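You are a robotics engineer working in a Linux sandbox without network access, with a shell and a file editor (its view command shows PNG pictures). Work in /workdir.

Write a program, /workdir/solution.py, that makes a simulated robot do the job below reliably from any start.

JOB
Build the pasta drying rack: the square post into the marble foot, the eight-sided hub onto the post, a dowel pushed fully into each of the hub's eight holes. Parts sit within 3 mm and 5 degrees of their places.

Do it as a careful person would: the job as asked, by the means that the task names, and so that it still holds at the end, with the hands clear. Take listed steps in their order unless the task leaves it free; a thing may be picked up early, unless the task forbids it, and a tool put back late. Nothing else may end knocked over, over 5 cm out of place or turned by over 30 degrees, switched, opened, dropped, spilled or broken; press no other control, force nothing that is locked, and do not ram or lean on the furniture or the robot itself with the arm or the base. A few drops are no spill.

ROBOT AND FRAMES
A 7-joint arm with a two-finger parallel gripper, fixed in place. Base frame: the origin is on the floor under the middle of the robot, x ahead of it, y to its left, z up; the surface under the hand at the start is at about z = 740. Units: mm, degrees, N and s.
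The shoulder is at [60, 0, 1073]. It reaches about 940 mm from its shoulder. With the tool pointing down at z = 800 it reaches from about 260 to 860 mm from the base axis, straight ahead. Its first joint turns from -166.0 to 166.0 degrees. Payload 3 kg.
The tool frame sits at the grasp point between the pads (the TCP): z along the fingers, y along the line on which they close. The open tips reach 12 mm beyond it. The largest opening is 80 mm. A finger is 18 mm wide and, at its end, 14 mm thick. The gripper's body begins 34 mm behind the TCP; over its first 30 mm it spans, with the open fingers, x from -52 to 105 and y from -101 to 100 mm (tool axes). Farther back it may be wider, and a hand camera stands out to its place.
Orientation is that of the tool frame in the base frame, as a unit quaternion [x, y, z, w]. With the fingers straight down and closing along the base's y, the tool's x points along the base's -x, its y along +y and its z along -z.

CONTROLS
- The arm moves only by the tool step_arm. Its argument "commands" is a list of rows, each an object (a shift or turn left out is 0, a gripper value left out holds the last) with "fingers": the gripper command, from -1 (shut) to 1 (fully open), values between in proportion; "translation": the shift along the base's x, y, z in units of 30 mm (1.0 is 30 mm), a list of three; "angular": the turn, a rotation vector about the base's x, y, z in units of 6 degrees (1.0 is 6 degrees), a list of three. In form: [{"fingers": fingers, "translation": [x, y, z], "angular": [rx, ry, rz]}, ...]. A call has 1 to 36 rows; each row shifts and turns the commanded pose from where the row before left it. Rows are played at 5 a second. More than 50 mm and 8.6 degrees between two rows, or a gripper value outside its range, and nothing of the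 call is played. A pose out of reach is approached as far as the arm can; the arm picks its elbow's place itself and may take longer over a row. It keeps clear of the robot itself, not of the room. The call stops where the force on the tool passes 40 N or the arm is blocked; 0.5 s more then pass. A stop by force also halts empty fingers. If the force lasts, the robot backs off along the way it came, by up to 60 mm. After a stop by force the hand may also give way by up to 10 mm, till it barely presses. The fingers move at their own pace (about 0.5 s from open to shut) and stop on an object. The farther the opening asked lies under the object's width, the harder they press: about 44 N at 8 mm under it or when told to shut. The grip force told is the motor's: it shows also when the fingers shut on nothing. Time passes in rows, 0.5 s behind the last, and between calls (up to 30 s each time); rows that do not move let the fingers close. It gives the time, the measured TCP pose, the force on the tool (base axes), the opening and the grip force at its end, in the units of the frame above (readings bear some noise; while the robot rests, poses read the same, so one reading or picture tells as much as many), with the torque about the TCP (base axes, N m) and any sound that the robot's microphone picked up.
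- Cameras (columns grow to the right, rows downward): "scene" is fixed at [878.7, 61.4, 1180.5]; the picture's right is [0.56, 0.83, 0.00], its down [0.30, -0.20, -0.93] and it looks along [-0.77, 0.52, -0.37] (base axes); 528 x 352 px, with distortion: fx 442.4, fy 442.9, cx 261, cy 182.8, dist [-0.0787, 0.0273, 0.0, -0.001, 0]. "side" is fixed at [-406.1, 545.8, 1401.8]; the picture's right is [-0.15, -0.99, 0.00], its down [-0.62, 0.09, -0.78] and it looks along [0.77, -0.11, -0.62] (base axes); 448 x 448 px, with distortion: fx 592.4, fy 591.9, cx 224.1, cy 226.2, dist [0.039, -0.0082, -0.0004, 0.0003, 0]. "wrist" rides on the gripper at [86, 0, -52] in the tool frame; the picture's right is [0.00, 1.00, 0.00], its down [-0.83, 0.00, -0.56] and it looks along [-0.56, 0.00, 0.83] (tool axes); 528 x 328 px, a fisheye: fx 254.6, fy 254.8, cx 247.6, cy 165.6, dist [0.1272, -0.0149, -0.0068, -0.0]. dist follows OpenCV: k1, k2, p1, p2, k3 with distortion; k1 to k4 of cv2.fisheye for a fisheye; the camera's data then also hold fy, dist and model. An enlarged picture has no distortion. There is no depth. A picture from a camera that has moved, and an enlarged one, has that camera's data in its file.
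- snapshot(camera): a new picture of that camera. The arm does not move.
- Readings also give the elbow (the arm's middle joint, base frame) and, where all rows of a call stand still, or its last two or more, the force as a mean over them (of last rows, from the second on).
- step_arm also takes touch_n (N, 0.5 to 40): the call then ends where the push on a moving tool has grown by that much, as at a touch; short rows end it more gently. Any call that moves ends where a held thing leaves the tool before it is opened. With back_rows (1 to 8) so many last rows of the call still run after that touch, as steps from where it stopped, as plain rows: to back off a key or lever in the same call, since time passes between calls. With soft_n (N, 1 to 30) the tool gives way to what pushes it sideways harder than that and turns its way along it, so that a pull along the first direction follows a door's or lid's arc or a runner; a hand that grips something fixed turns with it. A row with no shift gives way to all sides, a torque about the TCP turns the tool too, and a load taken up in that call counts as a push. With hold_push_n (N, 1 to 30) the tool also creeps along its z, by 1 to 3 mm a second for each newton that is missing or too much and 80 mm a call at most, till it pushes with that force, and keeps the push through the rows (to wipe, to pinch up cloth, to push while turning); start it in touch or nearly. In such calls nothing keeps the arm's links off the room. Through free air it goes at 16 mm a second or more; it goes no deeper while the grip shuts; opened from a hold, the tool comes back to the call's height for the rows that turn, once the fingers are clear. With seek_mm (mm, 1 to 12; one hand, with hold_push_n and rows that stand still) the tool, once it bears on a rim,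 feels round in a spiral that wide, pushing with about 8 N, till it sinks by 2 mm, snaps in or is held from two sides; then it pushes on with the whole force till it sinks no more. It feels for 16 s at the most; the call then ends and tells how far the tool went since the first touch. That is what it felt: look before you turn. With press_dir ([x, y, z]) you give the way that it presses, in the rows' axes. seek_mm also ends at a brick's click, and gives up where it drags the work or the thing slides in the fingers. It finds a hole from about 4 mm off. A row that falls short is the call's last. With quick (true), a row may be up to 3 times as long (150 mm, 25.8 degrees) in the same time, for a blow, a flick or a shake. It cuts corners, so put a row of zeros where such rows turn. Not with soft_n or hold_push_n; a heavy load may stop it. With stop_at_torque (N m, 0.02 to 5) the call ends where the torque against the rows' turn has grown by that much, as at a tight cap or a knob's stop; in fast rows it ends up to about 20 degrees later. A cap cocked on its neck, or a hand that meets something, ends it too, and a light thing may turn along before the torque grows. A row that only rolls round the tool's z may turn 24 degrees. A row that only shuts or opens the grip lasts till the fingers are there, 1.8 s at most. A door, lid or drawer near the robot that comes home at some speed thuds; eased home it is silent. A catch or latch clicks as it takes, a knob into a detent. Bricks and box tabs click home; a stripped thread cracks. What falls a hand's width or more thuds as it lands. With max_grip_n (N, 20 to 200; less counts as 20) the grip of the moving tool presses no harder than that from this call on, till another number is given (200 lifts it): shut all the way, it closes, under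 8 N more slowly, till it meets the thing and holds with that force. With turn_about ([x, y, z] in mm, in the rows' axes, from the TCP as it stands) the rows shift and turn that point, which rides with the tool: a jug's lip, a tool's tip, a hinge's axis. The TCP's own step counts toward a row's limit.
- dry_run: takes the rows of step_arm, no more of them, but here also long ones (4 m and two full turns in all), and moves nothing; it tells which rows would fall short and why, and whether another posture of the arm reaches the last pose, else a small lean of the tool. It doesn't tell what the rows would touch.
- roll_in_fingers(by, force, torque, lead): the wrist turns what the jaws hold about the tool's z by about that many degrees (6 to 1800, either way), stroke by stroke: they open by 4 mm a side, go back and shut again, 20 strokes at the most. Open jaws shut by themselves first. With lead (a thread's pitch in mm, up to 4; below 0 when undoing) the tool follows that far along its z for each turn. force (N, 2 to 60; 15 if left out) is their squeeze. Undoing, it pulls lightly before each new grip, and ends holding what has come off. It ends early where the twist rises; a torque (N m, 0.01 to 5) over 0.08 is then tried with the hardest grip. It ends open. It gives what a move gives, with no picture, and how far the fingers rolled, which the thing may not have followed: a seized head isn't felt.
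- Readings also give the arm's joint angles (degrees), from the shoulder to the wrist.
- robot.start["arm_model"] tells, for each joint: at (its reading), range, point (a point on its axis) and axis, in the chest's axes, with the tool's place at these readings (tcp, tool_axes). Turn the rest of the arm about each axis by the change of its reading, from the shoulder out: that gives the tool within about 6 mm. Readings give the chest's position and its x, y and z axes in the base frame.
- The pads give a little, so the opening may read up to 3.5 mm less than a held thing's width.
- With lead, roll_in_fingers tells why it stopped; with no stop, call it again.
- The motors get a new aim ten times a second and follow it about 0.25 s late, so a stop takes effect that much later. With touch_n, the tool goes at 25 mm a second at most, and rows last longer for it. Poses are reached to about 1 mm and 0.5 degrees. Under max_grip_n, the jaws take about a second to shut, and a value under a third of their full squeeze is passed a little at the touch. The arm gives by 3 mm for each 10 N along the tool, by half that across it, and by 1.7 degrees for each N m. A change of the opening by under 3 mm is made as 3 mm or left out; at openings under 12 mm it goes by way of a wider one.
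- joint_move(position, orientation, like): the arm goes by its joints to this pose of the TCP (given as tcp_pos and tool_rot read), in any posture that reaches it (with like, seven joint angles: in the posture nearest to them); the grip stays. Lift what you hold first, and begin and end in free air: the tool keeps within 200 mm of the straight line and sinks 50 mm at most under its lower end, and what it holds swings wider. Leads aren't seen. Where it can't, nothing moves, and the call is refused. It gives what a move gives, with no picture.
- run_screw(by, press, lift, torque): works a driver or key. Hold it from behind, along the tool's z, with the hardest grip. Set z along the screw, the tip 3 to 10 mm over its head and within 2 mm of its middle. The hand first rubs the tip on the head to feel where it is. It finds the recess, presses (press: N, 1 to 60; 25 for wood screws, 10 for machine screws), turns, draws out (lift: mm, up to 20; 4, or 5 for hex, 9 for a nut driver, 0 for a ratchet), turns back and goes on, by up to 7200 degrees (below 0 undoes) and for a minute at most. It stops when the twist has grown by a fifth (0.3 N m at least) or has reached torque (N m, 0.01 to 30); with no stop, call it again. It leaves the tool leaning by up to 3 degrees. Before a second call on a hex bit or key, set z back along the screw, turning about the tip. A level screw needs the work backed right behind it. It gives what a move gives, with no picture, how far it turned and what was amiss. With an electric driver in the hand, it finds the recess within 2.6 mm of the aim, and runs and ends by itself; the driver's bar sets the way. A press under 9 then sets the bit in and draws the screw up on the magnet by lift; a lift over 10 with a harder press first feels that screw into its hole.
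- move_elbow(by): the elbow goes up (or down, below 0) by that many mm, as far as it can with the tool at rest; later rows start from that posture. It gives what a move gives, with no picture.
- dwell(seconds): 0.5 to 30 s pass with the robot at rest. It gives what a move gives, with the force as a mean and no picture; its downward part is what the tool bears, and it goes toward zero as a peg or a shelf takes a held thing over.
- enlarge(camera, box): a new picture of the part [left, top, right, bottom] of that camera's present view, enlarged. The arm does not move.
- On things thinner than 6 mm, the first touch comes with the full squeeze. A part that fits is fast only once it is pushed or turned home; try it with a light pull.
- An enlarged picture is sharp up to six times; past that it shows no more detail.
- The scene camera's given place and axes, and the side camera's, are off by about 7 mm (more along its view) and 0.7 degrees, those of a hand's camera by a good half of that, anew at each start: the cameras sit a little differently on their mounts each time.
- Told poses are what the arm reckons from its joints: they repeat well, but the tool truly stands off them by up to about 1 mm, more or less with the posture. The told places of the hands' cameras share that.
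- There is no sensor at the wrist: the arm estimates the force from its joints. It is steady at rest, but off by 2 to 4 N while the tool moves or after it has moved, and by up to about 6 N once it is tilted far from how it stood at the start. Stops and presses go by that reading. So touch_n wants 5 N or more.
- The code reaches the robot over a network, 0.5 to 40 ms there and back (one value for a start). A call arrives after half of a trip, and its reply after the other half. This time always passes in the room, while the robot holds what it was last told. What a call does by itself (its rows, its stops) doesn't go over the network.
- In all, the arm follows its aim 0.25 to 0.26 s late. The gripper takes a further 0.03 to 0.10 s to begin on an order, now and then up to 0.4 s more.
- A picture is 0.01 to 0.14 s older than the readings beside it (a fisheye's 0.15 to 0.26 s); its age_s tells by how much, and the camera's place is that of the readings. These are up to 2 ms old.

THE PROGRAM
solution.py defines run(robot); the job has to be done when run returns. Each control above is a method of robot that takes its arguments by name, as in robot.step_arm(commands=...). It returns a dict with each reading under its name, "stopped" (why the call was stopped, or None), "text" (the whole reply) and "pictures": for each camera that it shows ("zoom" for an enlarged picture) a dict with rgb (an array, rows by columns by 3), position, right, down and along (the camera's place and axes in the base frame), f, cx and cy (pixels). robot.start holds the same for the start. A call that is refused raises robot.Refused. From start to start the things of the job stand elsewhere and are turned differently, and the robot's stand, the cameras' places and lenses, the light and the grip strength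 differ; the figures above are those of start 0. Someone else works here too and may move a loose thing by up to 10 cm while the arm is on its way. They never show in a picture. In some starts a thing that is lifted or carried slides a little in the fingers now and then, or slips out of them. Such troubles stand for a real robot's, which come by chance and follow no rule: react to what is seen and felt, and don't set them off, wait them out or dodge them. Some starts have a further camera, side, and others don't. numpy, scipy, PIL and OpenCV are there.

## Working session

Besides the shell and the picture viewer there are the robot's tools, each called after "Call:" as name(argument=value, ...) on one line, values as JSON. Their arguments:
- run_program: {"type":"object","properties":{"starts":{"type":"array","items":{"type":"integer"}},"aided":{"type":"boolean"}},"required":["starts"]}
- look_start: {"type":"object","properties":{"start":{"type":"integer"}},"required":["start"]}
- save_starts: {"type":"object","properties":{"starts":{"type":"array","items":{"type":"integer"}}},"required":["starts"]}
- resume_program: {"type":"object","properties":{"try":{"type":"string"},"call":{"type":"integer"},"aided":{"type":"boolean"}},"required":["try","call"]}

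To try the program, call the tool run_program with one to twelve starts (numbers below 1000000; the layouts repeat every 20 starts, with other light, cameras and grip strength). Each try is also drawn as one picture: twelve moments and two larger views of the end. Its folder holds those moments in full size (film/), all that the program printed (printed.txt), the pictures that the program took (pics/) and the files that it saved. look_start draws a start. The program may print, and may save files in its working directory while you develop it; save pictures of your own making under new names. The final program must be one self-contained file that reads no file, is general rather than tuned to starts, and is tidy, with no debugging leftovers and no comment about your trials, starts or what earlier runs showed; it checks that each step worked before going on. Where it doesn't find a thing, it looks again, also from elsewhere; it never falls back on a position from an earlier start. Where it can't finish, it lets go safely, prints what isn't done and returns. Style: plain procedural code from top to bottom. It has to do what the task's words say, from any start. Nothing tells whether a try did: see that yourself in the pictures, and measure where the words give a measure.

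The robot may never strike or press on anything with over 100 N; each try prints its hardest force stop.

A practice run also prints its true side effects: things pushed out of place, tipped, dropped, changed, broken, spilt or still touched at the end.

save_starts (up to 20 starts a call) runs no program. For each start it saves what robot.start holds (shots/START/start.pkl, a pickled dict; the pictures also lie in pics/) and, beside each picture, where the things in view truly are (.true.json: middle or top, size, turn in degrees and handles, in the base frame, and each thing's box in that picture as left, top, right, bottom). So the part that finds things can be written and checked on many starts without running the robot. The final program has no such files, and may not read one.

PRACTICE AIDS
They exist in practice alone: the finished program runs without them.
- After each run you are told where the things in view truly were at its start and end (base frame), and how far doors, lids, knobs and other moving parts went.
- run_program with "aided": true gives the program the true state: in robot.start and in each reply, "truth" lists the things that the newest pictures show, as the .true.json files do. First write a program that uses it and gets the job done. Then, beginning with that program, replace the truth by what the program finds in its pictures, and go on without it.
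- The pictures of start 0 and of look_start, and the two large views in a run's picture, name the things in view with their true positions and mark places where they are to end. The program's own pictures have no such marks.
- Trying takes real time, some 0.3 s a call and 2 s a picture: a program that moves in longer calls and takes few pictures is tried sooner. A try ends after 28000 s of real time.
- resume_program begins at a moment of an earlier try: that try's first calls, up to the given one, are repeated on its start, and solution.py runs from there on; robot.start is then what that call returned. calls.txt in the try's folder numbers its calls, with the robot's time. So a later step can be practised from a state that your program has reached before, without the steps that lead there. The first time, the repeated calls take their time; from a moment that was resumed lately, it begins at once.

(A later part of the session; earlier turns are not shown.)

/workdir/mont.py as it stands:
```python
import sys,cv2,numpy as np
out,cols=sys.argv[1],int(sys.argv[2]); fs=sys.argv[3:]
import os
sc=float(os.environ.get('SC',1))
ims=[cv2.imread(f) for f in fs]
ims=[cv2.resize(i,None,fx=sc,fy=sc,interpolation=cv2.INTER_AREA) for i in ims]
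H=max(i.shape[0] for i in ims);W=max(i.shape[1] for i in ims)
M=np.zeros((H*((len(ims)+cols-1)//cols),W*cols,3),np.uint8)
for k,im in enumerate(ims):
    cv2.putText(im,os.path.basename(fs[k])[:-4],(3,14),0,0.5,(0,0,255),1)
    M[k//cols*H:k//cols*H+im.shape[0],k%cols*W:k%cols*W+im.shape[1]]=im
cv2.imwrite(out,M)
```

```bash
cd /workdir; cat src/45_grip.py src/60_hub.py; cat lg.sh; cat dbg.py
```

```text
# ---------------------------------------------------------------- gripping

HOVER = 36.0


def bar_in_hand(pitch, offset, depth):
    """A bar between the pads, so deep beyond the TCP, with its z pitched from the tool's x toward the tool's z."""
    along = turn(-Y * pitch) @ X
    return pose(Z * depth + along * offset, axes(along, -Z))


def bar_grip(arm, bar, sign, lean, held):
    """A grip on a lying bar, with the hand leaning toward the robot, and the low way to it from that side."""
    inward = level(np.cross(bar[:3, 2], Z))
    inward *= 1 if inward @ toward_robot(arm, bar) > 0 else -1
    grip = pose(bar[:3, 3], axes(sign * bar[:3, 2], Z + inward * np.tan(np.radians(lean)))) @ inverse(held)
    path = [shifted(backed(grip, HOVER), inward * 80 + Z * 35), backed(grip, HOVER), grip]
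    return SimpleNamespace(bar=bar, held=held, grip=grip, inward=inward, path=path, joints=None)


def can_follow(arm, scene, part, plan):
    """Whether the arm can get to a grip on a bar. Notes the posture for it in the plan."""
    plan.joints, plan.merit = best_posture(arm, scene, plan.path, part.opening, but=plan.bar)
    return plan.joints is not None and way_up(
        arm, scene, plan.path[0], plan.joints, part.opening, None, plan.inward)[2] > 4


def close_in(arm, scene, part, plan):
    """Brings the hand over a bar, and measures the bar from two places on the way."""
    set_fingers(arm, part.opening)
    travel(arm, scene, plan.path[0], plan.joints, plan.inward)
    first = view_of(arm, part, plan.bar, 20)
    T, quality, end_seen = fit_lying_bar(first, part, plan.bar, 9)
    if quality < part.least:
        T, quality, end_seen = fit_lying_bar(first, part, plan.bar, 24)
    if quality > 0.4:
        move(arm, plan.path[1], 5, touch_n=9)
        second = view_of(arm, part, T, 16)
        T = along_ray(first, second, part, T, T[:3, 3], sorted(range(-21, 22, 3), key=abs))
        T, quality, end_seen = fit_bar([first, second], part, T, 4, (3, 3, part.turn_sd[2]), (-24, 24))
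    if quality < part.least or not end_seen:
        raise Trouble(f"the {part.name} isn't where it was")
    return T


def grasp(arm, part, grip, held):
    """Goes down onto a part, shuts the fingers and checks the grip. held is its pose in the tool frame."""
    move(arm, backed(grip, HOVER), 12)
    steer(arm, [backed(grip, HOVER - 3), backed(grip, HOVER - 6)])
    touched = glide(arm, arm.aim @ pose(Z * (HOVER - 6)), 4, touch_n=8)
    if touched and apart(arm.tcp, grip) > 4:
        move(arm, backed(arm.aim, HOVER), 8)
        raise Trouble(f"the hand met something on its way to the {part.name}")
    set_fingers(arm, 0)
    if not -2.5 < arm.opening - part.width < 1.2:
        set_fingers(arm, part.opening)
        move(arm, backed(arm.aim, HOVER), 8)
        raise Trouble(f"the fingers didn't get hold of the {part.name}")
    miss = inverse(arm.tcp) @ grip
    held = pose(miss[:3, 3] * [1, 0, 1], turn(rotvec(miss[:3, :3]) * Y)) @ held
    arm.load = SimpleNamespace(part=part, held=held, roll=0.0, taken_at=arm.tcp, failures=0)


def load_views(arm, groups, border):
    """An enlarged picture of each group of points on what the hand holds."""
    views = [close_view(arm, place(arm.tcp @ arm.load.held, points), border) for points in groups]
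    views = [from_hand(arm, view, arm.tcp) for view in views if view is not None]
    if not views:
        raise Trouble(f"the {arm.load.part.name} can't be seen in the hand")
    for view in views:
        view.beads = view.beads[:0]
    return views


def update_load(arm, T, quality):
    if quality < 0.5:
        raise Trouble(f"the {arm.load.part.name} can't be made out in the hand")
    arm.load.held = inverse(arm.tcp) @ T


def look_at_held_bar(arm):
    """Measures how a bar lies between the pads, which leave it free to slide and swing in their plane."""
    def merit(result):
        T, quality, end_seen = result
        return quality + 0.15 * end_seen - 0.007 * abs((inverse(before) @ T)[2, 3])

    part = arm.load.part
    for _ in range(3):
        before, gripped = arm.tcp @ arm.load.held, Z * inverse(arm.load.held)[2, 3]
        views = load_views(arm, [np.linspace(gripped, end[:3], 12) for end in part.beads[[0, -1]]], part.width / 2 + 6)
        swings = [turned(before, arm.tcp[:3, 1] * by, place(before, gripped)) for by in (0, 3, -3, 6, -6, 10, -10)]
        fits = [fit_bar(views, part, T, (4, 0.5, 4), (0.5, 4, part.turn_sd[2]), (-15, 15), gripped) for T in swings]
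        T, quality, _ = max(fits, key=merit)
        update_load(arm, T, quality)
        if angle_between(before[:3, 2], T[:3, 2]) < 2.5:
            break


def seat(arm, home, depth, look):
    """Lowers the held part into a square fit of this depth and presses it home. Tells whether it went in.

    Where the part meets the rim, it is twisted under a light push till it sinks. If it doesn't, it is lifted,
    measured again by look, and tried a little to the side.
    """
    def hand_at(gap, twist=0.0):
        aimed = turned(shifted(home, home[:3, :3] @ offset + Z * (depth + gap)), Z * twist, home[:3, 3])
        return aimed @ inverse(arm.load.held)

    def sunk():
        return depth - (arm.tcp @ arm.load.held - home)[2, 3]

    twists = np.copysign(1.5, arm.load.roll) * np.r_[-1, -2, -1:max(2, abs(arm.load.roll) / 1.5) + 1]
    for offset in sorted(level_grid(5, 2.5), key=np.linalg.norm)[:13]:
        look(arm)
        move(arm, hand_at(13), 5)
        steer(arm, [hand_at(10), hand_at(7), hand_at(4)])
        free = arm.force[2]
        glide(arm, shifted(arm.aim, -Z * (depth + 6)), 2.5, touch_n=12)
        entered = min(sunk(), 3) + 4
        for twist in twists:
            if sunk() < entered:
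                press_down(arm, free + 8, 3, hand_at(0, twist))
        if sunk() >= entered:
            press_down(arm, free + 15, 20)
            if sunk() > 0.6 * depth:
                ease_off(arm, free)
                return True
        glide(arm, shifted(arm.aim, Z * (sunk() + 16)), 3)
    return False


def put_back(arm, scene):
    """Lays what the hand holds down where it was taken from."""
    spot, part = arm.load.taken_at, arm.load.part
    joints, _ = best_posture(arm, scene, [shifted(spot, Z * 40)], arm.opening)
    if joints is None:
        raise Trouble("there is no way back")
    travel(arm, scene, shifted(spot, Z * 40), joints)
    glide(arm, spot, 3, touch_n=6)
    set_fingers(arm, part.opening)
    move(arm, backed(arm.aim, HOVER), 10)


# ---------------------------------------------------------------- the hub

KNOB_GRIP = Z * 69.0


def look_at_held_hub(arm):
    """Measures how the hub hangs between the pads. Gives the picture."""
    view = load_views(arm, [HUB.beads[:, :3]], 16)[0]
    T = arm.tcp @ arm.load.held
    swings = [turned(T, arm.tcp[:3, 1] * angle, arm.tcp[:3, 3]) for angle in (0, -3, 3, -6, 6, -9, 9)]
    slides = level_grid(6, 1.5) @ arm.tcp[:3, [0, 2, 1]].T
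    update_load(arm, *best_fit(view, hub_edges, swings, slides, 1.0, 3, 3, (2.0, 1.2, 0.7, 0.5, 0.3), KNOB_GRIP))
    return view


def collar_score(view, hub):
    points, _, normals = expected_edges(view, collar_edges, hub)
    return edge_scores(view, edge_field(view, hub, 1.0), points, normals, level_grid(1.5, 0.5)).max()


def pick_hub(arm, scene):
    """Takes the hub by its knob, with the camera low enough to see which way the square collar is turned."""
    inward = azimuth(toward_robot(arm, scene.hub))
    set_fingers(arm, HUB.opening)
    for tilt, side in product((18, 8), (0, 30, -30, 60, -60, 90, -90, 135, -135, 180)):
        grip = pose(place(scene.hub, KNOB_GRIP), hanging(inward + side, tilt))
        merit = best_posture(arm, scene, [backed(grip, 80), grip], HUB.opening, but=scene.hub)[1]
        if merit > 18 and visit(arm, scene, [backed(grip, 80)]):
            break
    else:
        raise Trouble("the hub stands where the hand can't grip it")
    hub = scene.hub = measure(arm, HUB, scene.hub)
    grip = pose(place(hub, KNOB_GRIP), grip[:3, :3])
    grasp(arm, HUB, grip, inverse(grip) @ hub)
    scene.hub = None
    move(arm, shifted(arm.aim, Z * 70), 10)
    view = look_at_held_hub(arm)
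    arm.load.held = max((arm.load.held @ upright((0, 0, 0), yaw) for yaw in (0, 45)),
                        key=lambda held: collar_score(view, arm.tcp @ held))


def look_at_post_top(arm, scene, above, joints):
    """Measures the standing post past the held hub, from either side."""
    top, views = ends(scene.post, POST_LENGTH)[0], []
    for side in (75, -75):
        T = shifted(above, level(above[:3, 1]) * side)
        gap, there = rehearse(arm, scene, straight(above, T), joints, arm.opening, arm.load)
        if gap > 5:
            travel(arm, scene, T, there)
            views.append(close_view(arm, np.array([top, top - Z * 60]), 28))
    if not views or any(view is None for view in views):
        raise Trouble("there is no room to look at the post")
    T = best_shift(views[0], post_edges, [scene.post], level_grid(9, 1.5), 1.0)
    T = along_ray(views[0], views[-1], POST, T, top, (0,)) if len(views) > 1 else T
    T, quality = fit(views, post_edges, T, 3, (1, 1, 0.5), pivot=-Z * POST_LENGTH / 2)
    if quality < 0.6:
        raise Trouble("the post isn't where it was")
    scene.post = T


def mount_hub(arm, scene):
    """Sets the held hub onto the post and presses both home."""
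    def hand_at(quarter, gap):
        return shifted(on_post(scene.post, quarter), Z * (HUB_SOCKET + gap)) @ inverse(arm.load.held)

    plans = [best_posture(arm, scene, [hand_at(k, 40), hand_at(k, -HUB_SOCKET)], HUB.opening) for k in range(4)]
    quarter = max(range(4), key=lambda k: plans[k][1] - 8 * hand_at(k, 0)[:3, 2] @ toward_robot(arm, scene.post))
    if plans[quarter][0] is None:
        raise Trouble("the hub can't be taken to the post in this grip")
    look_at_post_top(arm, scene, hand_at(quarter, 30), plans[quarter][0])
    move(arm, hand_at(quarter, 30), 15)
    if not seat(arm, on_post(scene.post, quarter), HUB_SOCKET, look_at_held_hub):
        move(arm, shifted(arm.aim, Z * 25), 5)
        arm.load.held = arm.load.held @ upright((0, 0, 0), 45)
        raise Trouble("the hub didn't go onto the post")
    scene.hub, scene.hub_on = arm.tcp @ arm.load.held, True
    set_fingers(arm, HUB.opening)
    move(arm, backed(arm.aim, 80), 10)
    scene.hub = measure(arm, HUB, scene.hub)
    if abs(scene.hub[2, 3] - scene.table - HUB_ON_POST) > 2.5:
        press_hub(arm, scene)


def press_hub(arm, scene):
    """Takes the hub by its knob again, from just above it, and presses harder."""
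    grip = pose(place(scene.hub, KNOB_GRIP), arm.aim[:3, :3])
    grasp(arm, HUB, grip, inverse(grip) @ scene.hub)
    free = arm.force[2]
    press_down(arm, 30, 20)
    ease_off(arm, free)
    set_fingers(arm, HUB.opening)
    move(arm, backed(arm.aim, 80), 10)
    scene.hub = measure(arm, HUB, scene.hub)
    if scene.hub[2, 3] - scene.table - HUB_ON_POST > 3.5:
        print("The hub or the post stays a little high.")

#!/bin/bash
# lg.sh run from to
grep -v "locate dowel\|WITNESS" runs/$1/log.txt | awk -v a=${2:-0} -v b=${3:-99999} '{n=substr($1,2)+0; if(n>=a&&n<=b)print}' | sed 's/stopped in row \([0-9]*\): the force on the tool changed by as much as was asked; the commanded pose now lies on the row.s line, as far along as the tool got/row \1 touch/; s/np.float64//g; s/; the commanded pose is now the measured one//; s/.<module>., .run., .run., //' | cut -c1-${W:-210}

# ======== DEBUG HARNESS (not part of the final program)
import pickle, os, time, traceback, functools
np.set_printoptions(precision=2,suppress=True,linewidth=200)
D=SimpleNamespace(all={},n=0,pic=0,t=0,last=None,truth=[],arm=None,scene=None,log=None,draw=True,text='',witness=False,dir='')
def log(*a):
    if D.log is None: D.log=open('log.txt','w')
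    print('[%d %.0fs]'%(D.n,D.t),*a,file=D.log,flush=True)
def draw(view,items,name):
    im=view.rgb.astype(np.uint8)[...,::-1].copy()
    for model,T in items:
        for u in expected_edges(view,model,T)[1]: cv2.circle(im,tuple(np.round(u*8).astype(int)),8,(0,255,0),-1,cv2.LINE_AA,3)
    D.pic+=1;cv2.imwrite(D.dir+'d%03d_%s.jpg'%(D.pic,name),im);return 'd%03d'%D.pic
def show(T): return 'None' if T is None else '%s z%s x%.1f'%(T[:3,3].round(1),T[:3,2].round(3).tolist(),azimuth(T[:3,0]))
class Proxy:
    def __init__(s,r): s.r=r;s.start=r.start;s.start0=r.start;s.Refused=r.Refused
    def __getattr__(s,name):
        def call(**k):
            rep=getattr(s.r,name)(**k);D.n+=1;D.t=rep.get('t',D.t);D.text=rep.get('text','')
            if rep.get('truth'):
                D.truth=rep['truth'];D.all.update({tuple(t['centre']):t for t in D.truth})
            if rep.get('stopped'): log('   STOPPED',name,{a:b for a,b in k.items() if a!='commands'},rep['stopped'],'F',rep.get('wrist_force'),'tcp',rep.get('tcp_pos'))
            for l in D.text.split('\n'):
                if 'sound' in l.lower() or 'heard' in l.lower(): log('   ',l)
            if name=='joint_move': log('   jump',np.round(k['position']),'like',np.round(k['like']),'got',np.round(rep['joint angles']))
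            return rep
        return call
def true_near(p):
    if not D.truth: return ''
    t=min(D.truth,key=lambda t:np.linalg.norm(np.array(t['centre'])-p));return 'TRUE %s %s yaw %s tilt %s'%(t['name'][-5:],t['centre'],t.get('yaw'),t.get('tilt'))
def save_state(name):
    a={k:v for k,v in vars(D.arm).items() if k!='robot'}
    if a['load']: a['load']=SimpleNamespace(**{**vars(a['load']),'part':a['load'].part.name})
    pickle.dump((a,D.scene),open('state_%04d_%s.pkl'%(D.n,name),'wb'))
def wrap_fn(name,after=None,before=None):
    f=globals()[name]
    @functools.wraps(f)
    def g(*a,**k):
        if before: before(*a,**k)
        r=f(*a,**k)
        if after: after(r,*a,**k)
        return r
    globals()[name]=g
def drawn(tag):
    views,model,T,q=D.last
    return 'q %.2f '%q+(' '.join(draw(v,[(model,T)],tag) for v in views) if D.draw else '')
def install():
    def a_fit(r,views,model,*a,**k): D.last=(views,model,r[0],r[1])
    wrap_fn('fit',a_fit)
    wrap_fn('best_fit',lambda r,view,model,*a:a_fit(r,[view],model))
    wrap_fn('locate',lambda r,view,part,guess,slack:view is not None and log('  locate',part.name,show(r),'' if r is None else 'moved %s'%(r-guess)[:3,3].round(1),drawn(part.name[:4]),true_near(D.last[2][:3,3])))
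    wrap_fn('close_in',lambda r,arm,scene,part,plan:log('  close_in',show(r),'moved',(r-plan.bar)[:3,3].round(1),drawn('close'),true_near(r[:3,3])),
            lambda arm,scene,part,plan:log('  plan grip',show(plan.grip),'held',show(plan.held),'q',plan.joints.round(),'merit %.0f'%plan.merit))
    def b_load(arm,T,q):
        h=inverse(arm.tcp)@T;o=arm.load.held;L={'post':120,'dowel':-80,'hub':0}[arm.load.part.name]
        log('  in hand',arm.load.part.name,'tip',place(h,Z*L).round(2),'change',(place(h,Z*L)-place(o,Z*L)).round(2),'turn',difference(o,h)[1].round(2),'op',arm.opening,drawn('held'),*(('roll %.0f'%arm.load.roll,show(T),true_near(T[:3,3])) if L==120 else ()))
    wrap_fn('update_load',None,b_load)
    wrap_fn('grasp',lambda r,arm,part,grip,held:log('  grasped',part.name,'miss',*difference(grip,arm.tcp),'op',arm.opening,'F',arm.force,'q',arm.joints.round()))
    wrap_fn('pull_nearer',lambda r,arm,scene:log('  PULLED to',show(scene.foot),'r %.0f'%distance_out(arm,scene.foot),'F',arm.force),lambda arm,scene:log('  pull from',show(scene.foot),'r %.0f'%distance_out(arm,scene.foot)))
    wrap_fn('nudge',lambda r,arm,plan,start:log('  NUDGED',r,'start',show(start)))
    wrap_fn('solve_mount',lambda r,*a:log('  mount',r[0][:3,3],rotvec(r[0][:3,:3]),'foot',show(r[1]),'misfit %.2f'%r[2],true_near(r[1][:3,3])))
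    wrap_fn('seat',lambda r,arm,*a:log('  seat',r,'left %.1f'%(arm.tcp@arm.load.held-a[0])[2,3],'F',arm.force))
    wrap_fn('press_down',lambda r,arm,*a,**k:log('  pressed',round(a[0],1),a[1],show(arm.tcp@arm.load.held),arm.force))
    wrap_fn('look_at_post_top',lambda r,arm,scene,*a:log('  post top',ends(scene.post,240)[0],show(scene.post),drawn('top'),true_near(scene.post[:3,3])))
    wrap_fn('pick_hub',lambda r,arm,scene:log('  collar',[float(round(collar_score(D.last[0][0],arm.tcp@arm.load.held@upright((0,0,0),y)),2)) for y in(0,45)],draw(D.last[0][0],[(collar_edges,arm.tcp@arm.load.held)],'collar')))
    def a_move(r,arm,T,*a,**k):
        if getattr(D,'push',None) is not None:
            out,hub,hole=D.push;D.trace.append('%.0f:%.1f'%(depth_in(hub,hole,arm.tcp@arm.load.held),arm.force@out-D.f0))
    wrap_fn('glide',a_move)
    def b_push(arm,scene,hole,limit):
        H=in_hole(scene.hub,hole,0);D.push=(H[:3,2],scene.hub,hole);D.trace=[];D.f0=arm.force@H[:3,2];D.tip=place(inverse(H)@arm.tcp@arm.load.held,-Z*80)+Z*80
    def a_push(r,arm,scene,hole,limit):
        D.push=None;log('  PUSH hole',hole,'dir %.0f'%wrap(azimuth(in_hole(scene.hub,hole)[:3,2])-azimuth(-toward_robot(arm,scene.hub))),'len %.0f pitch %.0f roll %.0f'%(80+inverse(arm.load.held)[2,3],np.degrees(np.arctan2(arm.load.held[2,2],arm.load.held[0,2])),np.degrees(np.arcsin(arm.tcp[2,1]))),'from',D.tip.round(1),'f0 %.1f'%D.f0,' '.join(D.trace),'->',r,'q',arm.joints.round())
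    wrap_fn('push_in',a_push,b_push)
    def a_spoke(r,views,hub,hole):
        D.last=(views,spoke_edges,r[0],r[1]);log('   spoke',hole,'depth %.1f droop %.1f end %d'%(depth_in(hub,hole,r[0]),-np.degrees(r[0][2,2]),r[2]),drawn('spoke'),true_near(r[0][:3,3]))
    wrap_fn('fit_spoke',a_spoke)
    wrap_fn('inspect_rack',lambda r,arm,scene:log('  holes',{h:float(round(depth_in(np.eye(4),h,T),1)) for h,T in scene.filled.items()}))
    def a_flb(r,view,part,*a): D.last=([view],part.edges,r[0],r[1]*(1 if r[2] else -1))
    wrap_fn('fit_lying_bar',a_flb)
    def a_fb(r,views,part,*a,**k): D.last=(views,part.edges,r[0],r[1]*(1 if r[2] else -1))
    wrap_fn('fit_bar',a_fb)
    for name in('survey','pick_post','stand_post','pick_hub','mount_hub','pick_dowel','insert_dowel','inspect_rack','push_home','let_go'):
        def b(arm,scene,*a,name=name):
            D.arm,D.scene=arm,scene;log('==',name,*a,'cpu %.0f'%time.process_time());save_state(name)
        wrap_fn(name,None,b)
    def init(self,*a): Exception.__init__(self,*a);log('!! TROUBLE',*a,[f.name for f in traceback.extract_stack()[-9:-1] if f.name!='g'],drawn('trouble') if D.last else '')
    Trouble.__init__=init
def install_drops(robot):
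    if not os.path.exists('/workdir/drops.txt'): return
    cfg=eval(open('/workdir/drops.txt').read());g=np.random.default_rng(int(robot.start0['pictures']['wrist']['rgb'].astype(int).sum())+cfg.get('seed',0));left=dict(cfg['max'])
    def a_grasp(r,arm,part,*a):
        if left.get(part.name,0)>0 and g.random()<cfg[part.name] and arm.tcp[2,3]<900:
            left[part.name]-=1;arm.load.drop_at=arm.tcp[2,3]+g.uniform(*cfg['h'])
    wrap_fn('grasp',a_grasp)
    real=globals()['glide']
    def glide(arm,T,step=30.0,**k):
        h=getattr(arm.load,'drop_at',1e9)
        if T[2,3]<h: return real(arm,T,step,**k)
        P=blend(arm.aim,T,np.clip((h-arm.aim[2,3])/max(T[2,3]-arm.aim[2,3],1),0,1));real(arm,P,step,**k)
        d=unit(T[:3,3]-P[:3,3])*8+np.r_[g.normal(0,cfg.get('kick',5),2),0];name=arm.load.part.name
        if name=='hub' and cfg.get('tip'): real(arm,turned(P,heading(g.uniform(0,360))*g.uniform(*cfg['tip']),P[:3,3]),10)
        log('  TEST DROP',name,'at',P[:3,3].round())
        arm.robot.step_arm(commands=[{'translation':(d/30).tolist()},{'translation':(d/30).tolist(),'fingers':(arm.load.part.width+8)/40-1},{'translation':(d/30).tolist()},{'translation':(d/30).tolist()}])
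        note(arm,arm.robot.step_arm(commands=[{'fingers':-1},{},{}]))
    globals()['glide']=glide
    def a_survey(r,arm,scene):
        log('  loose',[(T[:3,3].round().tolist(),round(azimuth(T[:3,2]))%180) for T in scene.loose])
        log('  true ',sorted((t['centre'],(t.get('yaw',0)+90)%180,t.get('tilt')) for t in D.all.values() if 'dowel'==t['name'] and t['centre'][2]<900))
    wrap_fn('survey',a_survey,lambda *a:D.all.clear())
def restore(robot,path):
    a,scene=pickle.load(open(path,'rb'));arm=SimpleNamespace(robot=robot,**a);vars(scene).setdefault('first_places',list(scene.loose));vars(scene).setdefault('first_foot',scene.foot)
    if arm.load: arm.load.part={p.name:p for p in(POST,HUB,DOWEL)}[arm.load.part]
    return arm,scene
real_run=run
def run(robot):
    install();robot=Proxy(robot);install_drops(robot)
    path=open('/workdir/resume.txt').read().strip() if os.path.exists('/workdir/resume.txt') else ''
    if path:
        arm,scene=restore(robot,'/workdir/runs/'+path);D.n=int(path.split('state_')[1][:4])
        if 'EXPERIMENT' in globals(): return EXPERIMENT(arm,scene)
        g=globals();skip=['survey' not in path];real_survey=g['survey'];real_ns=SimpleNamespace
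        g['connect']=lambda robot:arm
        def first_survey(a,s):
            if D.__dict__.setdefault('fresh',True): D.fresh=False;vars(s).update(vars(scene))
            if skip[0]: skip[0]=False
            else: real_survey(a,s)
        g['survey']=first_survey
    real_run(robot)
```

```bash
cd /workdir; ls runs/034_start77 | head -30; W=220 ./lg.sh 034_start77 355 420
```

```text
calls.txt
d001_foot.jpg
d002_foot.jpg
d003_foot.jpg
d004_foot.jpg
d005_foot.jpg
d006_foot.jpg
d007_foot.jpg
d008_foot.jpg
d009_foot.jpg
d010_post.jpg
d011_hub.jpg
d012_dowe.jpg
d013_dowe.jpg
d014_dowe.jpg
d015_dowe.jpg
d016_dowe.jpg
d017_dowe.jpg
d018_dowe.jpg
d019_dowe.jpg
d020_dowe.jpg
d021_dowe.jpg
d022_dowe.jpg
d023_dowe.jpg
d024_dowe.jpg
d025_dowe.jpg
d026_dowe.jpg
d027_dowe.jpg
d028_dowe.jpg
d029_dowe.jpg
[356 541s]   grasped dowel miss [-0.62  0.26  0.18] [ 0.23  0.13 -0.06] op 10.9 F [-0.21 -0.25 -0.28] q [  44.   31.    4.  131.   23.   15. -107.]
[359 547s] == insert_dowel 7 cpu 22
[361 549s]   locate hub [318.1 556.5 958.6] z[-0.016, 0.022, 1.0] x39.0 moved [-0.  -0.3  0.9] q 0.91 d083 
[365 555s]   in hand dowel tip [-52.35   0.17  14.23] change [0.43 0.17 0.37] turn [-0.02 -0.14 -0.12] op 10.9 q 0.96 d084 d085
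[373 566s]   PUSH hole 7 dir -71 len 54 pitch -8 roll 1 from [ 0.8 -0.3  2.1] f0 0.8 2:-0.2 3:0.0 5:3.9 8:3.9 -> False q [  54.   22.    3.   96.    5.   65. -119.]
[377 572s]   locate hub [318.8 556.9 957.6] z[-0.018, 0.022, 1.0] x39.5 moved [ 0.7  0.4 -1. ] q 0.87 d086 
[381 578s]   in hand dowel tip [-51.3    0.2   15.74] change [1.33 0.04 1.37] turn [0.   1.97 0.03] op 10.9 q 0.63 d087 d088
[399 606s]   PUSH hole 7 dir -71 len 54 pitch -10 roll 1 from [ 3.6 -0.2  2.3] f0 -0.5 1:1.5 4:1.9 6:4.8 8:4.1 13:2.6 15:2.7 18:3.6 21:5.0 24:3.7 26:5.0 29:5.2 32:5.6 34:6.6 38:7.3 -> False q [  54.   21.    5.   98.    
[403 614s]   locate hub None  q 0.23 d089 
[403 614s] !! TROUBLE the hub isn't where it was ['_run_code', 'build', 'insert_dowel', 'measure'] q 0.23 d090
[403 614s] == survey cpu 25
[405 618s]    jump [ 292.  499. 1314.] like [  65.  -15.   -0.  108.   -0.   62. -180.] got [  65.  -16.    0.  108.    0.   62. -180.]
[410 622s]   locate hub None  q 0.16 d091 
[411 624s]    jump [ 127.  546. 1314.] like [  83.  -15.   -0.  108.   -0.   62. -180.] got [  82.  -15.    1.  108.    0.   62. -180.]
[414 625s]   locate hub None  q 0.27 d092 
[415 627s]    jump [ 220.  345. 1314.] like [  65.  -45.   -0.  131.   -0.   69. -180.] got [  66.  -45.   -0.  131.   -1.   69. -180.]
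[418 631s]    jump [ 480.  253. 1314.] like [  31.  -26.   -0.  118.   -0.   63. -180.] got [  32.  -26.   -1.  118.   -1.   63. -180.]
```

```bash
cd /workdir; W=330 ./lg.sh 034_start77 0 360 | grep -E "PUSH|locate hub|pressed|seat|post top|TROUBLE|in hand dowel"; sed -n 360,405p runs/034_start77/calls.txt | cut -c1-160; SC=0.8 python3 mont.py tmp/m.png 3 runs/034_start77/d08[3-9]*.jpg runs/034_start77/d090*
```

```text
[30 42s]   locate hub [161.4 501.  738.2] z[-0.002, 0.002, 1.0] x0.3 moved [ 0.5 -1.3  0.6] q 0.99 d011 
[96 114s]   pressed 15.1 20 [319.2 556.9 862.8] z[0.002, 0.0, -1.0] x-50.9 [-5.04 -6.33 13.78]
[98 116s]   seat True left -1.2 F [-4.51 -2.86  1.27]
[108 132s]   locate hub [162.7 501.9 739.6] z[0.001, 0.006, 1.0] x0.3 moved [1.3 0.9 1.3] q 0.91 d049 
[122 152s]   post top [319.22 555.79 986.52] [319.3 556.1 866.5] z[0.0, 0.003, -1.0] x38.2 q 0.86 d052 d053 
[130 168s]   pressed 14.7 20 [319.7 556.  956.8] z[0.001, -0.004, 1.0] x38.5 [-1.43 -1.56 13.09]
[132 170s]   seat True left -1.7 F [0.38 0.29 2.2 ]
[135 174s]   locate hub [319.6 556.3 957.2] z[0.002, 0.003, 1.0] x38.7 moved [0.2 0.3 0.3] q 0.95 d055 
[155 212s]   locate hub [319.2 555.7 957. ] z[-0.002, -0.0, 1.0] x38.7 moved [-0.4 -0.6 -0.2] q 0.98 d058 
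[159 218s]   in hand dowel tip [52.77  0.25 14.16] change [ 0.08  0.25 -0.23] turn [-0.04  0.45  0.19] op 10.9 q 0.95 d059 d060
[174 241s]   PUSH hole 2 dir 64 len 54 pitch -172 roll -0 from [ 1.  -0.1  2.3] f0 0.8 0:-0.8 4:-2.3 6:-2.2 10:-1.7 13:-0.7 16:-0.5 18:-0.9 22:-1.2 25:-2.1 27:2.0 29:4.7 -> True q [ 68.  22.   4.  97.  -9.  65. -52.]
[197 283s]   locate hub [319.5 555.2 957.6] z[-0.005, 0.006, 1.0] x38.7 moved [ 0.3 -0.5  0.6] q 0.81 d063 
[201 288s]   in hand dowel tip [-50.32   0.08  13.23] change [ 2.37  0.08 -0.79] turn [ 0.   -0.17  0.03] op 10.9 q 0.92 d064 d065
[216 309s]   PUSH hole 3 dir 109 len 54 pitch -8 roll -0 from [ 0.8 -0.1  1.6] f0 0.2 0:-0.1 4:0.7 7:0.7 10:1.1 13:1.1 16:0.4 19:0.9 22:0.9 25:0.7 27:2.6 29:5.2 -> True q [ 68.  11.   5. 115. -12.  53.  86.]
[238 351s]   locate hub [318.2 556.8 957.7] z[-0.013, 0.012, 1.0] x39.0 moved [-1.4  1.7  0.1] q 0.87 d068 
[242 356s]   in hand dowel tip [-52.64   0.06  14.07] change [0.52 0.06 0.54] turn [ 0.01  0.09 -0.03] op 10.9 q 0.97 d069 d070
[257 379s]   PUSH hole 1 dir 19 len 54 pitch -8 roll 1 from [1.4 0.1 1.9] f0 0.4 1:-0.2 4:-0.0 7:-0.0 11:-1.3 13:-0.4 16:-0.0 19:0.4 22:-0.4 25:-1.7 28:1.5 30:5.2 -> True q [  68.   30.   -1.   84.   -3.   74. -196.]
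[279 418s]   locate hub [318.2 556.6 957.4] z[-0.019, 0.021, 1.0] x39.1 moved [ 0.1 -0.2 -0.4] q 0.95 d073 
[283 424s]   in hand dowel tip [-52.76   0.06  13.75] change [0.34 0.06 0.28] turn [ 0.01 -0.11 -0.02] op 10.9 q 0.96 d074 d075
[298 444s]   PUSH hole 0 dir -26 len 54 pitch -8 roll 1 from [ 1.3 -0.3  1.6] f0 -0.5 1:-0.4 4:0.2 7:0.3 10:1.5 12:2.3 15:1.5 19:1.6 21:1.6 24:0.6 26:4.4 28:5.3 -> True q [  59.   30.    4.   84.    0.   74. -156.]
[321 485s]   locate hub [318.1 556.8 957.6] z[0.002, 0.025, 1.0] x39.0 moved [-0.1  0.2  0.2] q 0.90 d078 
[325 490s]   in hand dowel tip [-50.76   0.19  13.36] change [ 1.94  0.19 -0.5 ] turn [-0.01 -0.22 -0.09] op 10.9 q 0.87 d079 d080
[340 513s]   PUSH hole 4 dir 154 len 54 pitch -8 roll -1 from [1.2 0.1 2.3] f0 0.7 1:0.7 4:0.0 7:1.2 9:1.9 13:1.6 16:2.2 18:2.4 22:2.0 25:2.6 27:5.9 29:6.6 -> True q [ 65.   4.   4. 125.  -6.  46.  34.]
360 549.2 s step_arm
361 549.3 s enlarge
362 551.6 s step_arm
363 554.7 s step_arm
364 554.7 s enlarge
365 554.8 s enlarge
366 556.7 s step_arm
367 558.1 s step_arm
368 559.6 s step_arm
369 560.9 s step_arm
370 562.2 s step_arm
371 563.6 s step_arm
372 564.9 s step_arm
373 566.2 s step_arm
374 568.7 s step_arm
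375 570.5 s step_arm
376 572.2 s step_arm
377 572.2 s enlarge
378 574.7 s step_arm
379 577.9 s step_arm
380 577.9 s enlarge
381 577.9 s enlarge
382 579.9 s step_arm
383 581.4 s step_arm
384 582.9 s step_arm
385 584.3 s step_arm
386 585.8 s step_arm
387 587.3 s step_arm
388 588.8 s step_arm
389 590.4 s step_arm
390 591.9 s step_arm
391 593.4 s step_arm
392 594.9 s step_arm
393 596.5 s step_arm
394 598.0 s step_arm
395 599.5 s step_arm
396 601.0 s step_arm
397 602.6 s step_arm
398 604.1 s step_arm
399 605.6 s step_arm
400 610.1 s step_arm
401 611.9 s step_arm
402 613.8 s step_arm
403 613.8 s enlarge
404 615.6 s step_arm
405 617.9 s joint_move
```

View /workdir/tmp/m.png

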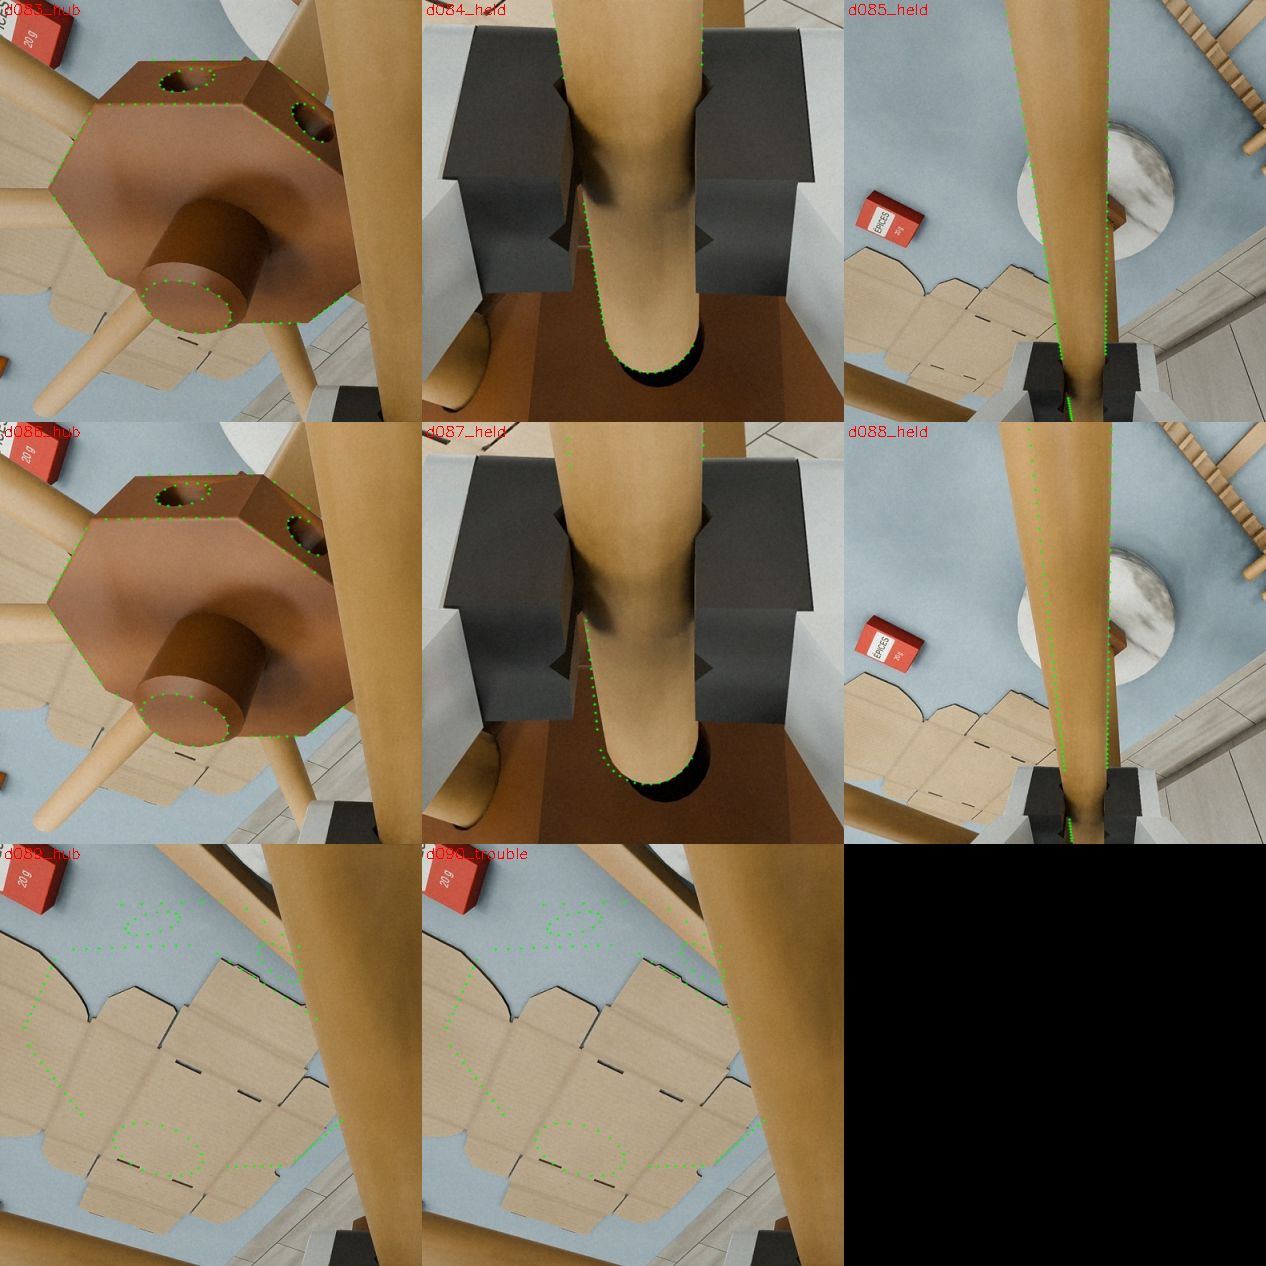

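```bash
cd /workdir; grep -h "PUSH" runs/03[0-4]_*/log.txt | wc -l; grep "PUSH" runs/03[0-4]_*/log.txt runs/02[6-9]_*/log.txt | grep -A1 "False" | sed 's/runs.//; s/.log.txt//; s/ q \[.*//' | cut -c1-260
```

```text
387
030_start41:[285 436s]   PUSH hole 0 dir -13 len 53 pitch 11 roll -11 from [0.3 0.1 1.6] f0 0.5 1:0.2 4:0.9 6:4.2 8:7.3 -> False
030_start41:[309 467s]   PUSH hole 0 dir -13 len 52 pitch 15 roll -11 from [2.7 0.8 2.2] f0 -0.0 1:-0.2 4:-0.2 7:0.3 10:0.8 12:0.6 16:0.5 19:1.2 22:1.5 25:1.5 27:5.4 -> True
--
032_start53:[322 488s]   PUSH hole 0 dir -12 len 74 pitch 19 roll -10 from [1.4 0.4 1.3] f0 0.9 1:-0.8 4:0.9 6:4.6 -> False
032_start53:[336 508s]   PUSH hole 0 dir -12 len 74 pitch 19 roll -11 from [3.7 1.  2. ] f0 1.2 1:0.6 3:4.6 -> False
032_start53:[351 530s]   PUSH hole 0 dir -12 len 74 pitch 19 roll -11 from [1.1 2.  2.2] f0 1.8 1:0.2 4:1.3 6:4.7 -> False
032_start53:[366 551s]   PUSH hole 0 dir -12 len 74 pitch 19 roll -10 from [ 2.3 -1.7  1.9] f0 1.6 1:0.5 3:1.9 6:5.8 -> False
032_start53:[388 581s]   PUSH hole 0 dir -12 len 74 pitch 18 roll -10 from [-0.5 -0.9  1.7] f0 1.0 2:0.3 5:1.8 7:0.5 10:1.4 13:1.0 16:2.5 19:2.1 22:1.3 25:2.1 27:5.9 -> True
--
032_start57:[294 406s]   PUSH hole 1 dir 19 len 54 pitch -8 roll 1 from [0.7 0.3 2.2] f0 1.3 1:-1.0 3:-0.2 7:0.5 9:6.2 -> False
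032_start57:[316 438s]   PUSH hole 1 dir 20 len 54 pitch -7 roll 0 from [ 3.  -0.2  1.6] f0 0.5 1:0.9 5:0.9 7:-0.2 11:0.7 14:0.3 17:1.9 19:2.1 23:2.0 25:3.5 27:7.3 -> True
--
032_start58:[388 613s]   PUSH hole 0 dir -36 len 54 pitch 0 roll -23 from [0.8 0.4 2.2] f0 -1.1 1:-0.4 4:0.6 5:4.2 8:6.6 -> False
032_start58:[410 644s]   PUSH hole 0 dir -36 len 54 pitch 0 roll -23 from [3.  1.3 2.1] f0 -1.5 1:0.5 4:0.4 7:-0.6 10:0.3 13:0.0 16:1.2 20:1.5 23:1.1 25:3.8 27:6.0 -> True
--
033_start54:[311 379s]   PUSH hole 3 dir 106 len 55 pitch -6 roll -0 from [ 0.6 -0.   1.9] f0 0.7 1:0.8 4:2.2 4:5.5 -> False
033_start54:[327 403s]   PUSH hole 3 dir 106 len 55 pitch -5 roll 0 from [2.6 0.1 2.1] f0 -0.1 1:1.5 4:-0.3 6:3.6 7:5.9 -> False
033_start54:[350 439s]   PUSH hole 3 dir 106 len 54 pitch -7 roll 0 from [1.2 1.7 2.3] f0 1.2 1:-0.9 4:-0.4 7:-1.1 10:-1.5 13:-0.7 15:0.1 18:0.3 22:0.2 24:0.8 26:3.9 28:5.9 -> True
--
033_start54:[578 728s]   PUSH hole 4 dir 151 len 56 pitch -7 roll -1 from [ 1.1 -0.6  1.8] f0 -0.0 1:-0.7 4:1.4 5:6.4 -> False
033_start54:[594 752s]   PUSH hole 4 dir 151 len 57 pitch -6 roll -1 from [3.1 0.9 1.3] f0 -0.1 1:-0.5 4:-0.9 7:3.9 8:6.8 -> False
033_start54:[610 776s]   PUSH hole 4 dir 151 len 58 pitch -5 roll -1 from [1.8 1.8 2. ] f0 1.1 1:-1.2 4:-0.6 6:1.9 8:5.1 -> False
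033_start54:[633 811s]   PUSH hole 4 dir 151 len 56 pitch -6 roll -1 from [ 1.2 -1.7  3. ] f0 -1.2 1:1.1 4:1.0 6:2.9 10:1.7 13:1.9 16:2.6 18:2.8 22:2.3 25:2.1 26:3.8 29:6.8 -> True
--
033_start54:[748 995s]   PUSH hole 5 dir -164 len 55 pitch -7 roll 0 from [ 0.9 -0.5  1.9] f0 0.4 0:-0.6 4:0.2 6:3.3 8:6.0 -> False
033_start54:[770 1029s]   PUSH hole 5 dir -164 len 54 pitch -5 roll 0 from [ 2.9 -0.4  2.2] f0 -0.2 1:1.4 4:1.2 7:2.9 11:1.7 13:1.7 16:1.5 20:2.4 22:2.3 25:1.9 27:6.5 -> True
--
033_start66:[428 612s]   PUSH hole 7 dir -66 len 54 pitch -8 roll 1 from [ 1.2 -0.   2.5] f0 -3.3 1:3.1 4:3.5 -> False
033_start66:[452 645s]   PUSH hole 7 dir -66 len 54 pitch -8 roll 1 from [ 2.6 -0.8  2.3] f0 -1.6 1:1.5 4:2.5 6:3.6 10:1.8 12:2.7 16:2.9 19:3.4 22:3.6 25:3.6 26:5.7 29:5.4 31:8.2 -> True
--
033_start68:[465 708s]   PUSH hole 4 dir 80 len 54 pitch 0 roll -0 from [ -0.2   0.5 -11.4] f0 -1.9 14:2.5 15:6.5 -> False
033_start69:[165 255s]   PUSH hole 2 dir 73 len 54 pitch 0 roll 0 from [0.7 0.1 1.6] f0 0.6 1:-1.0 4:-0.2 7:0.9 10:0.8 13:0.5 15:0.1 19:0.5 22:0.5 23:4.0 24:5.9 -> True
--
033_start69:[240 388s]   PUSH hole 1 dir 27 len 53 pitch 173 roll -13 from [1.2 0.1 2. ] f0 -0.3 1:-0.2 4:2.1 6:5.8 -> False
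033_start69:[261 418s]   PUSH hole 1 dir 27 len 51 pitch 173 roll -13 from [ 3.2 -0.5  2.3] f0 0.2 1:0.1 4:-0.7 7:-0.4 10:-0.7 13:0.6 16:1.2 19:-0.0 22:0.5 23:5.6 -> True
--
034_start72:[394 581s]   PUSH hole 0 dir -46 len 55 pitch -8 roll -11 from [1.3 0.2 1.9] f0 0.1 1:1.4 3:3.5 4:7.2 -> False
034_start72:[416 611s]   PUSH hole 0 dir -46 len 55 pitch -8 roll -11 from [2.4 0.4 1.8] f0 0.2 1:-0.9 4:0.1 7:-0.7 10:0.9 13:0.1 16:1.1 19:0.6 21:0.5 23:4.0 25:6.4 -> True
--
034_start75:[359 572s]   PUSH hole 4 dir 167 len 55 pitch -8 roll -1 from [0.3 0.1 1.4] f0 -0.8 1:0.1 4:0.9 6:5.7 -> False
034_start75:[382 605s]   PUSH hole 4 dir 167 len 55 pitch -8 roll -0 from [3.  0.3 1.9] f0 -0.5 1:0.8 4:2.6 7:1.4 10:1.4 13:1.8 16:1.8 19:2.0 22:2.4 24:4.6 27:5.1 30:6.1 -> True
--
034_start76:[143 221s]   PUSH hole 2 dir 84 len 54 pitch -8 roll -12 from [0.  0.1 2.1] f0 0.4 1:0.4 3:3.5 4:6.2 -> False
034_start76:[164 252s]   PUSH hole 2 dir 84 len 54 pitch -8 roll -12 from [2.5 0.3 2.5] f0 -0.7 1:0.5 4:0.2 7:1.1 10:-0.6 13:1.7 16:0.8 19:0.7 22:2.4 23:5.3 -> True
--
034_start76:[280 440s]   PUSH hole 3 dir 128 len 55 pitch -8 roll -2 from [0.3 0.2 2.2] f0 -0.3 1:0.4 4:2.3 5:4.6 8:6.6 -> False
034_start76:[304 473s]   PUSH hole 3 dir 127 len 55 pitch -8 roll -1 from [3.1 0.8 1.8] f0 -0.1 1:-0.2 4:0.9 7:0.3 11:0.6 13:0.2 16:1.0 19:0.4 22:0.3 25:0.3 28:2.9 29:4.8 32:5.6 -> True
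--
034_start77:[373 566s]   PUSH hole 7 dir -71 len 54 pitch -8 roll 1 from [ 0.8 -0.3  2.1] f0 0.8 2:-0.2 3:0.0 5:3.9 8:3.9 -> False
034_start77:[399 606s]   PUSH hole 7 dir -71 len 54 pitch -10 roll 1 from [ 3.6 -0.2  2.3] f0 -0.5 1:1.5 4:1.9 6:4.8 8:4.1 13:2.6 15:2.7 18:3.6 21:5.0 24:3.7 26:5.0 29:5.2 32:5.6 34:6.6 38:7.3 -> False
034_start79:[240 340s]   PUSH hole 2 dir 72 len 54 pitch -172 roll -0 from [ 0.6 -1.1  1.8] f0 -1.1 0:0.5 3:0.3 7:2.7 10:2.0 13:2.0 15:2.5 19:1.3 22:1.9 25:2.5 27:5.2 28:7.9 -> True
--
034_start79:[530 705s]   PUSH hole 7 dir -63 len 53 pitch -8 roll -11 from [1.4 0.4 2.3] f0 0.6 0:-0.9 4:2.1 5:4.8 -> False
034_start79:[545 727s]   PUSH hole 7 dir -63 len 53 pitch -8 roll -11 from [3.6 0.9 2.3] f0 0.3 0:0.2 3:2.8 5:6.5 -> False
034_start79:[567 760s]   PUSH hole 7 dir -63 len 52 pitch -8 roll -11 from [1.9 1.8 2.1] f0 1.0 0:0.4 3:2.5 6:1.3 10:1.0 13:2.0 15:0.5 18:0.1 21:0.7 24:4.9 25:7.0 -> True
--
034_start81:[424 622s]   PUSH hole 7 dir -58 len 55 pitch -8 roll -11 from [0.9 0.  2.1] f0 0.1 1:0.5 3:2.1 5:6.0 -> False
034_start81:[439 644s]   PUSH hole 7 dir -58 len 54 pitch -8 roll -11 from [3.2 0.8 3. ] f0 0.1 1:0.5 2:3.2 5:6.5 -> False
034_start81:[462 678s]   PUSH hole 7 dir -58 len 54 pitch -8 roll -11 from [1.5 0.7 2.5] f0 1.4 1:-0.3 3:0.1 4:3.2 9:1.4 12:1.4 15:0.9 18:0.6 21:1.1 23:2.7 25:4.7 28:4.9 -> True
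--
028_start34:[485 697s]   PUSH hole 7 dir -74 len 54 pitch -8 roll 1 from [ 1.7 -0.6  2.3] f0 1.7 1:-0.6 4:-0.2 7:1.3 9:2.9 13:2.9 -> False
028_start34:[509 732s]   PUSH hole 7 dir -74 len 54 pitch -9 roll 1 from [3.3 0.3 2.5] f0 2.0 1:1.7 3:1.4 5:4.7 10:1.4 12:1.6 16:2.5 19:2.3 21:2.8 24:3.7 26:4.6 29:5.7 31:7.3 -> True
--
029_start31:[469 682s]   PUSH hole 7 dir -71 len 54 pitch -8 roll 1 from [0.9 0.3 2.2] f0 1.1 1:0.1 3:3.1 5:5.2 -> False
029_start31:[484 703s]   PUSH hole 7 dir -72 len 54 pitch -8 roll 1 from [ 2.5 -0.4  2.3] f0 0.9 1:0.2 3:1.7 5:5.2 -> False
029_start31:[499 725s]   PUSH hole 7 dir -71 len 54 pitch -8 roll 1 from [-1.4 -0.1  1.9] f0 0.8 1:-0.5 3:2.0 5:4.6 -> False
029_start31:[514 746s]   PUSH hole 7 dir -71 len 54 pitch -8 roll 1 from [ 1.4 -0.4  1.8] f0 1.0 1:1.1 3:3.0 5:5.1 -> False
029_start31:[568 799s]   PUSH hole 7 dir -71 len 54 pitch -8 roll 1 from [1.1 0.5 2.2] f0 0.3 1:0.9 3:2.4 7:1.4 11:1.5 13:1.3 16:2.4 19:2.8 22:3.3 24:5.5 26:6.9 -> True
```

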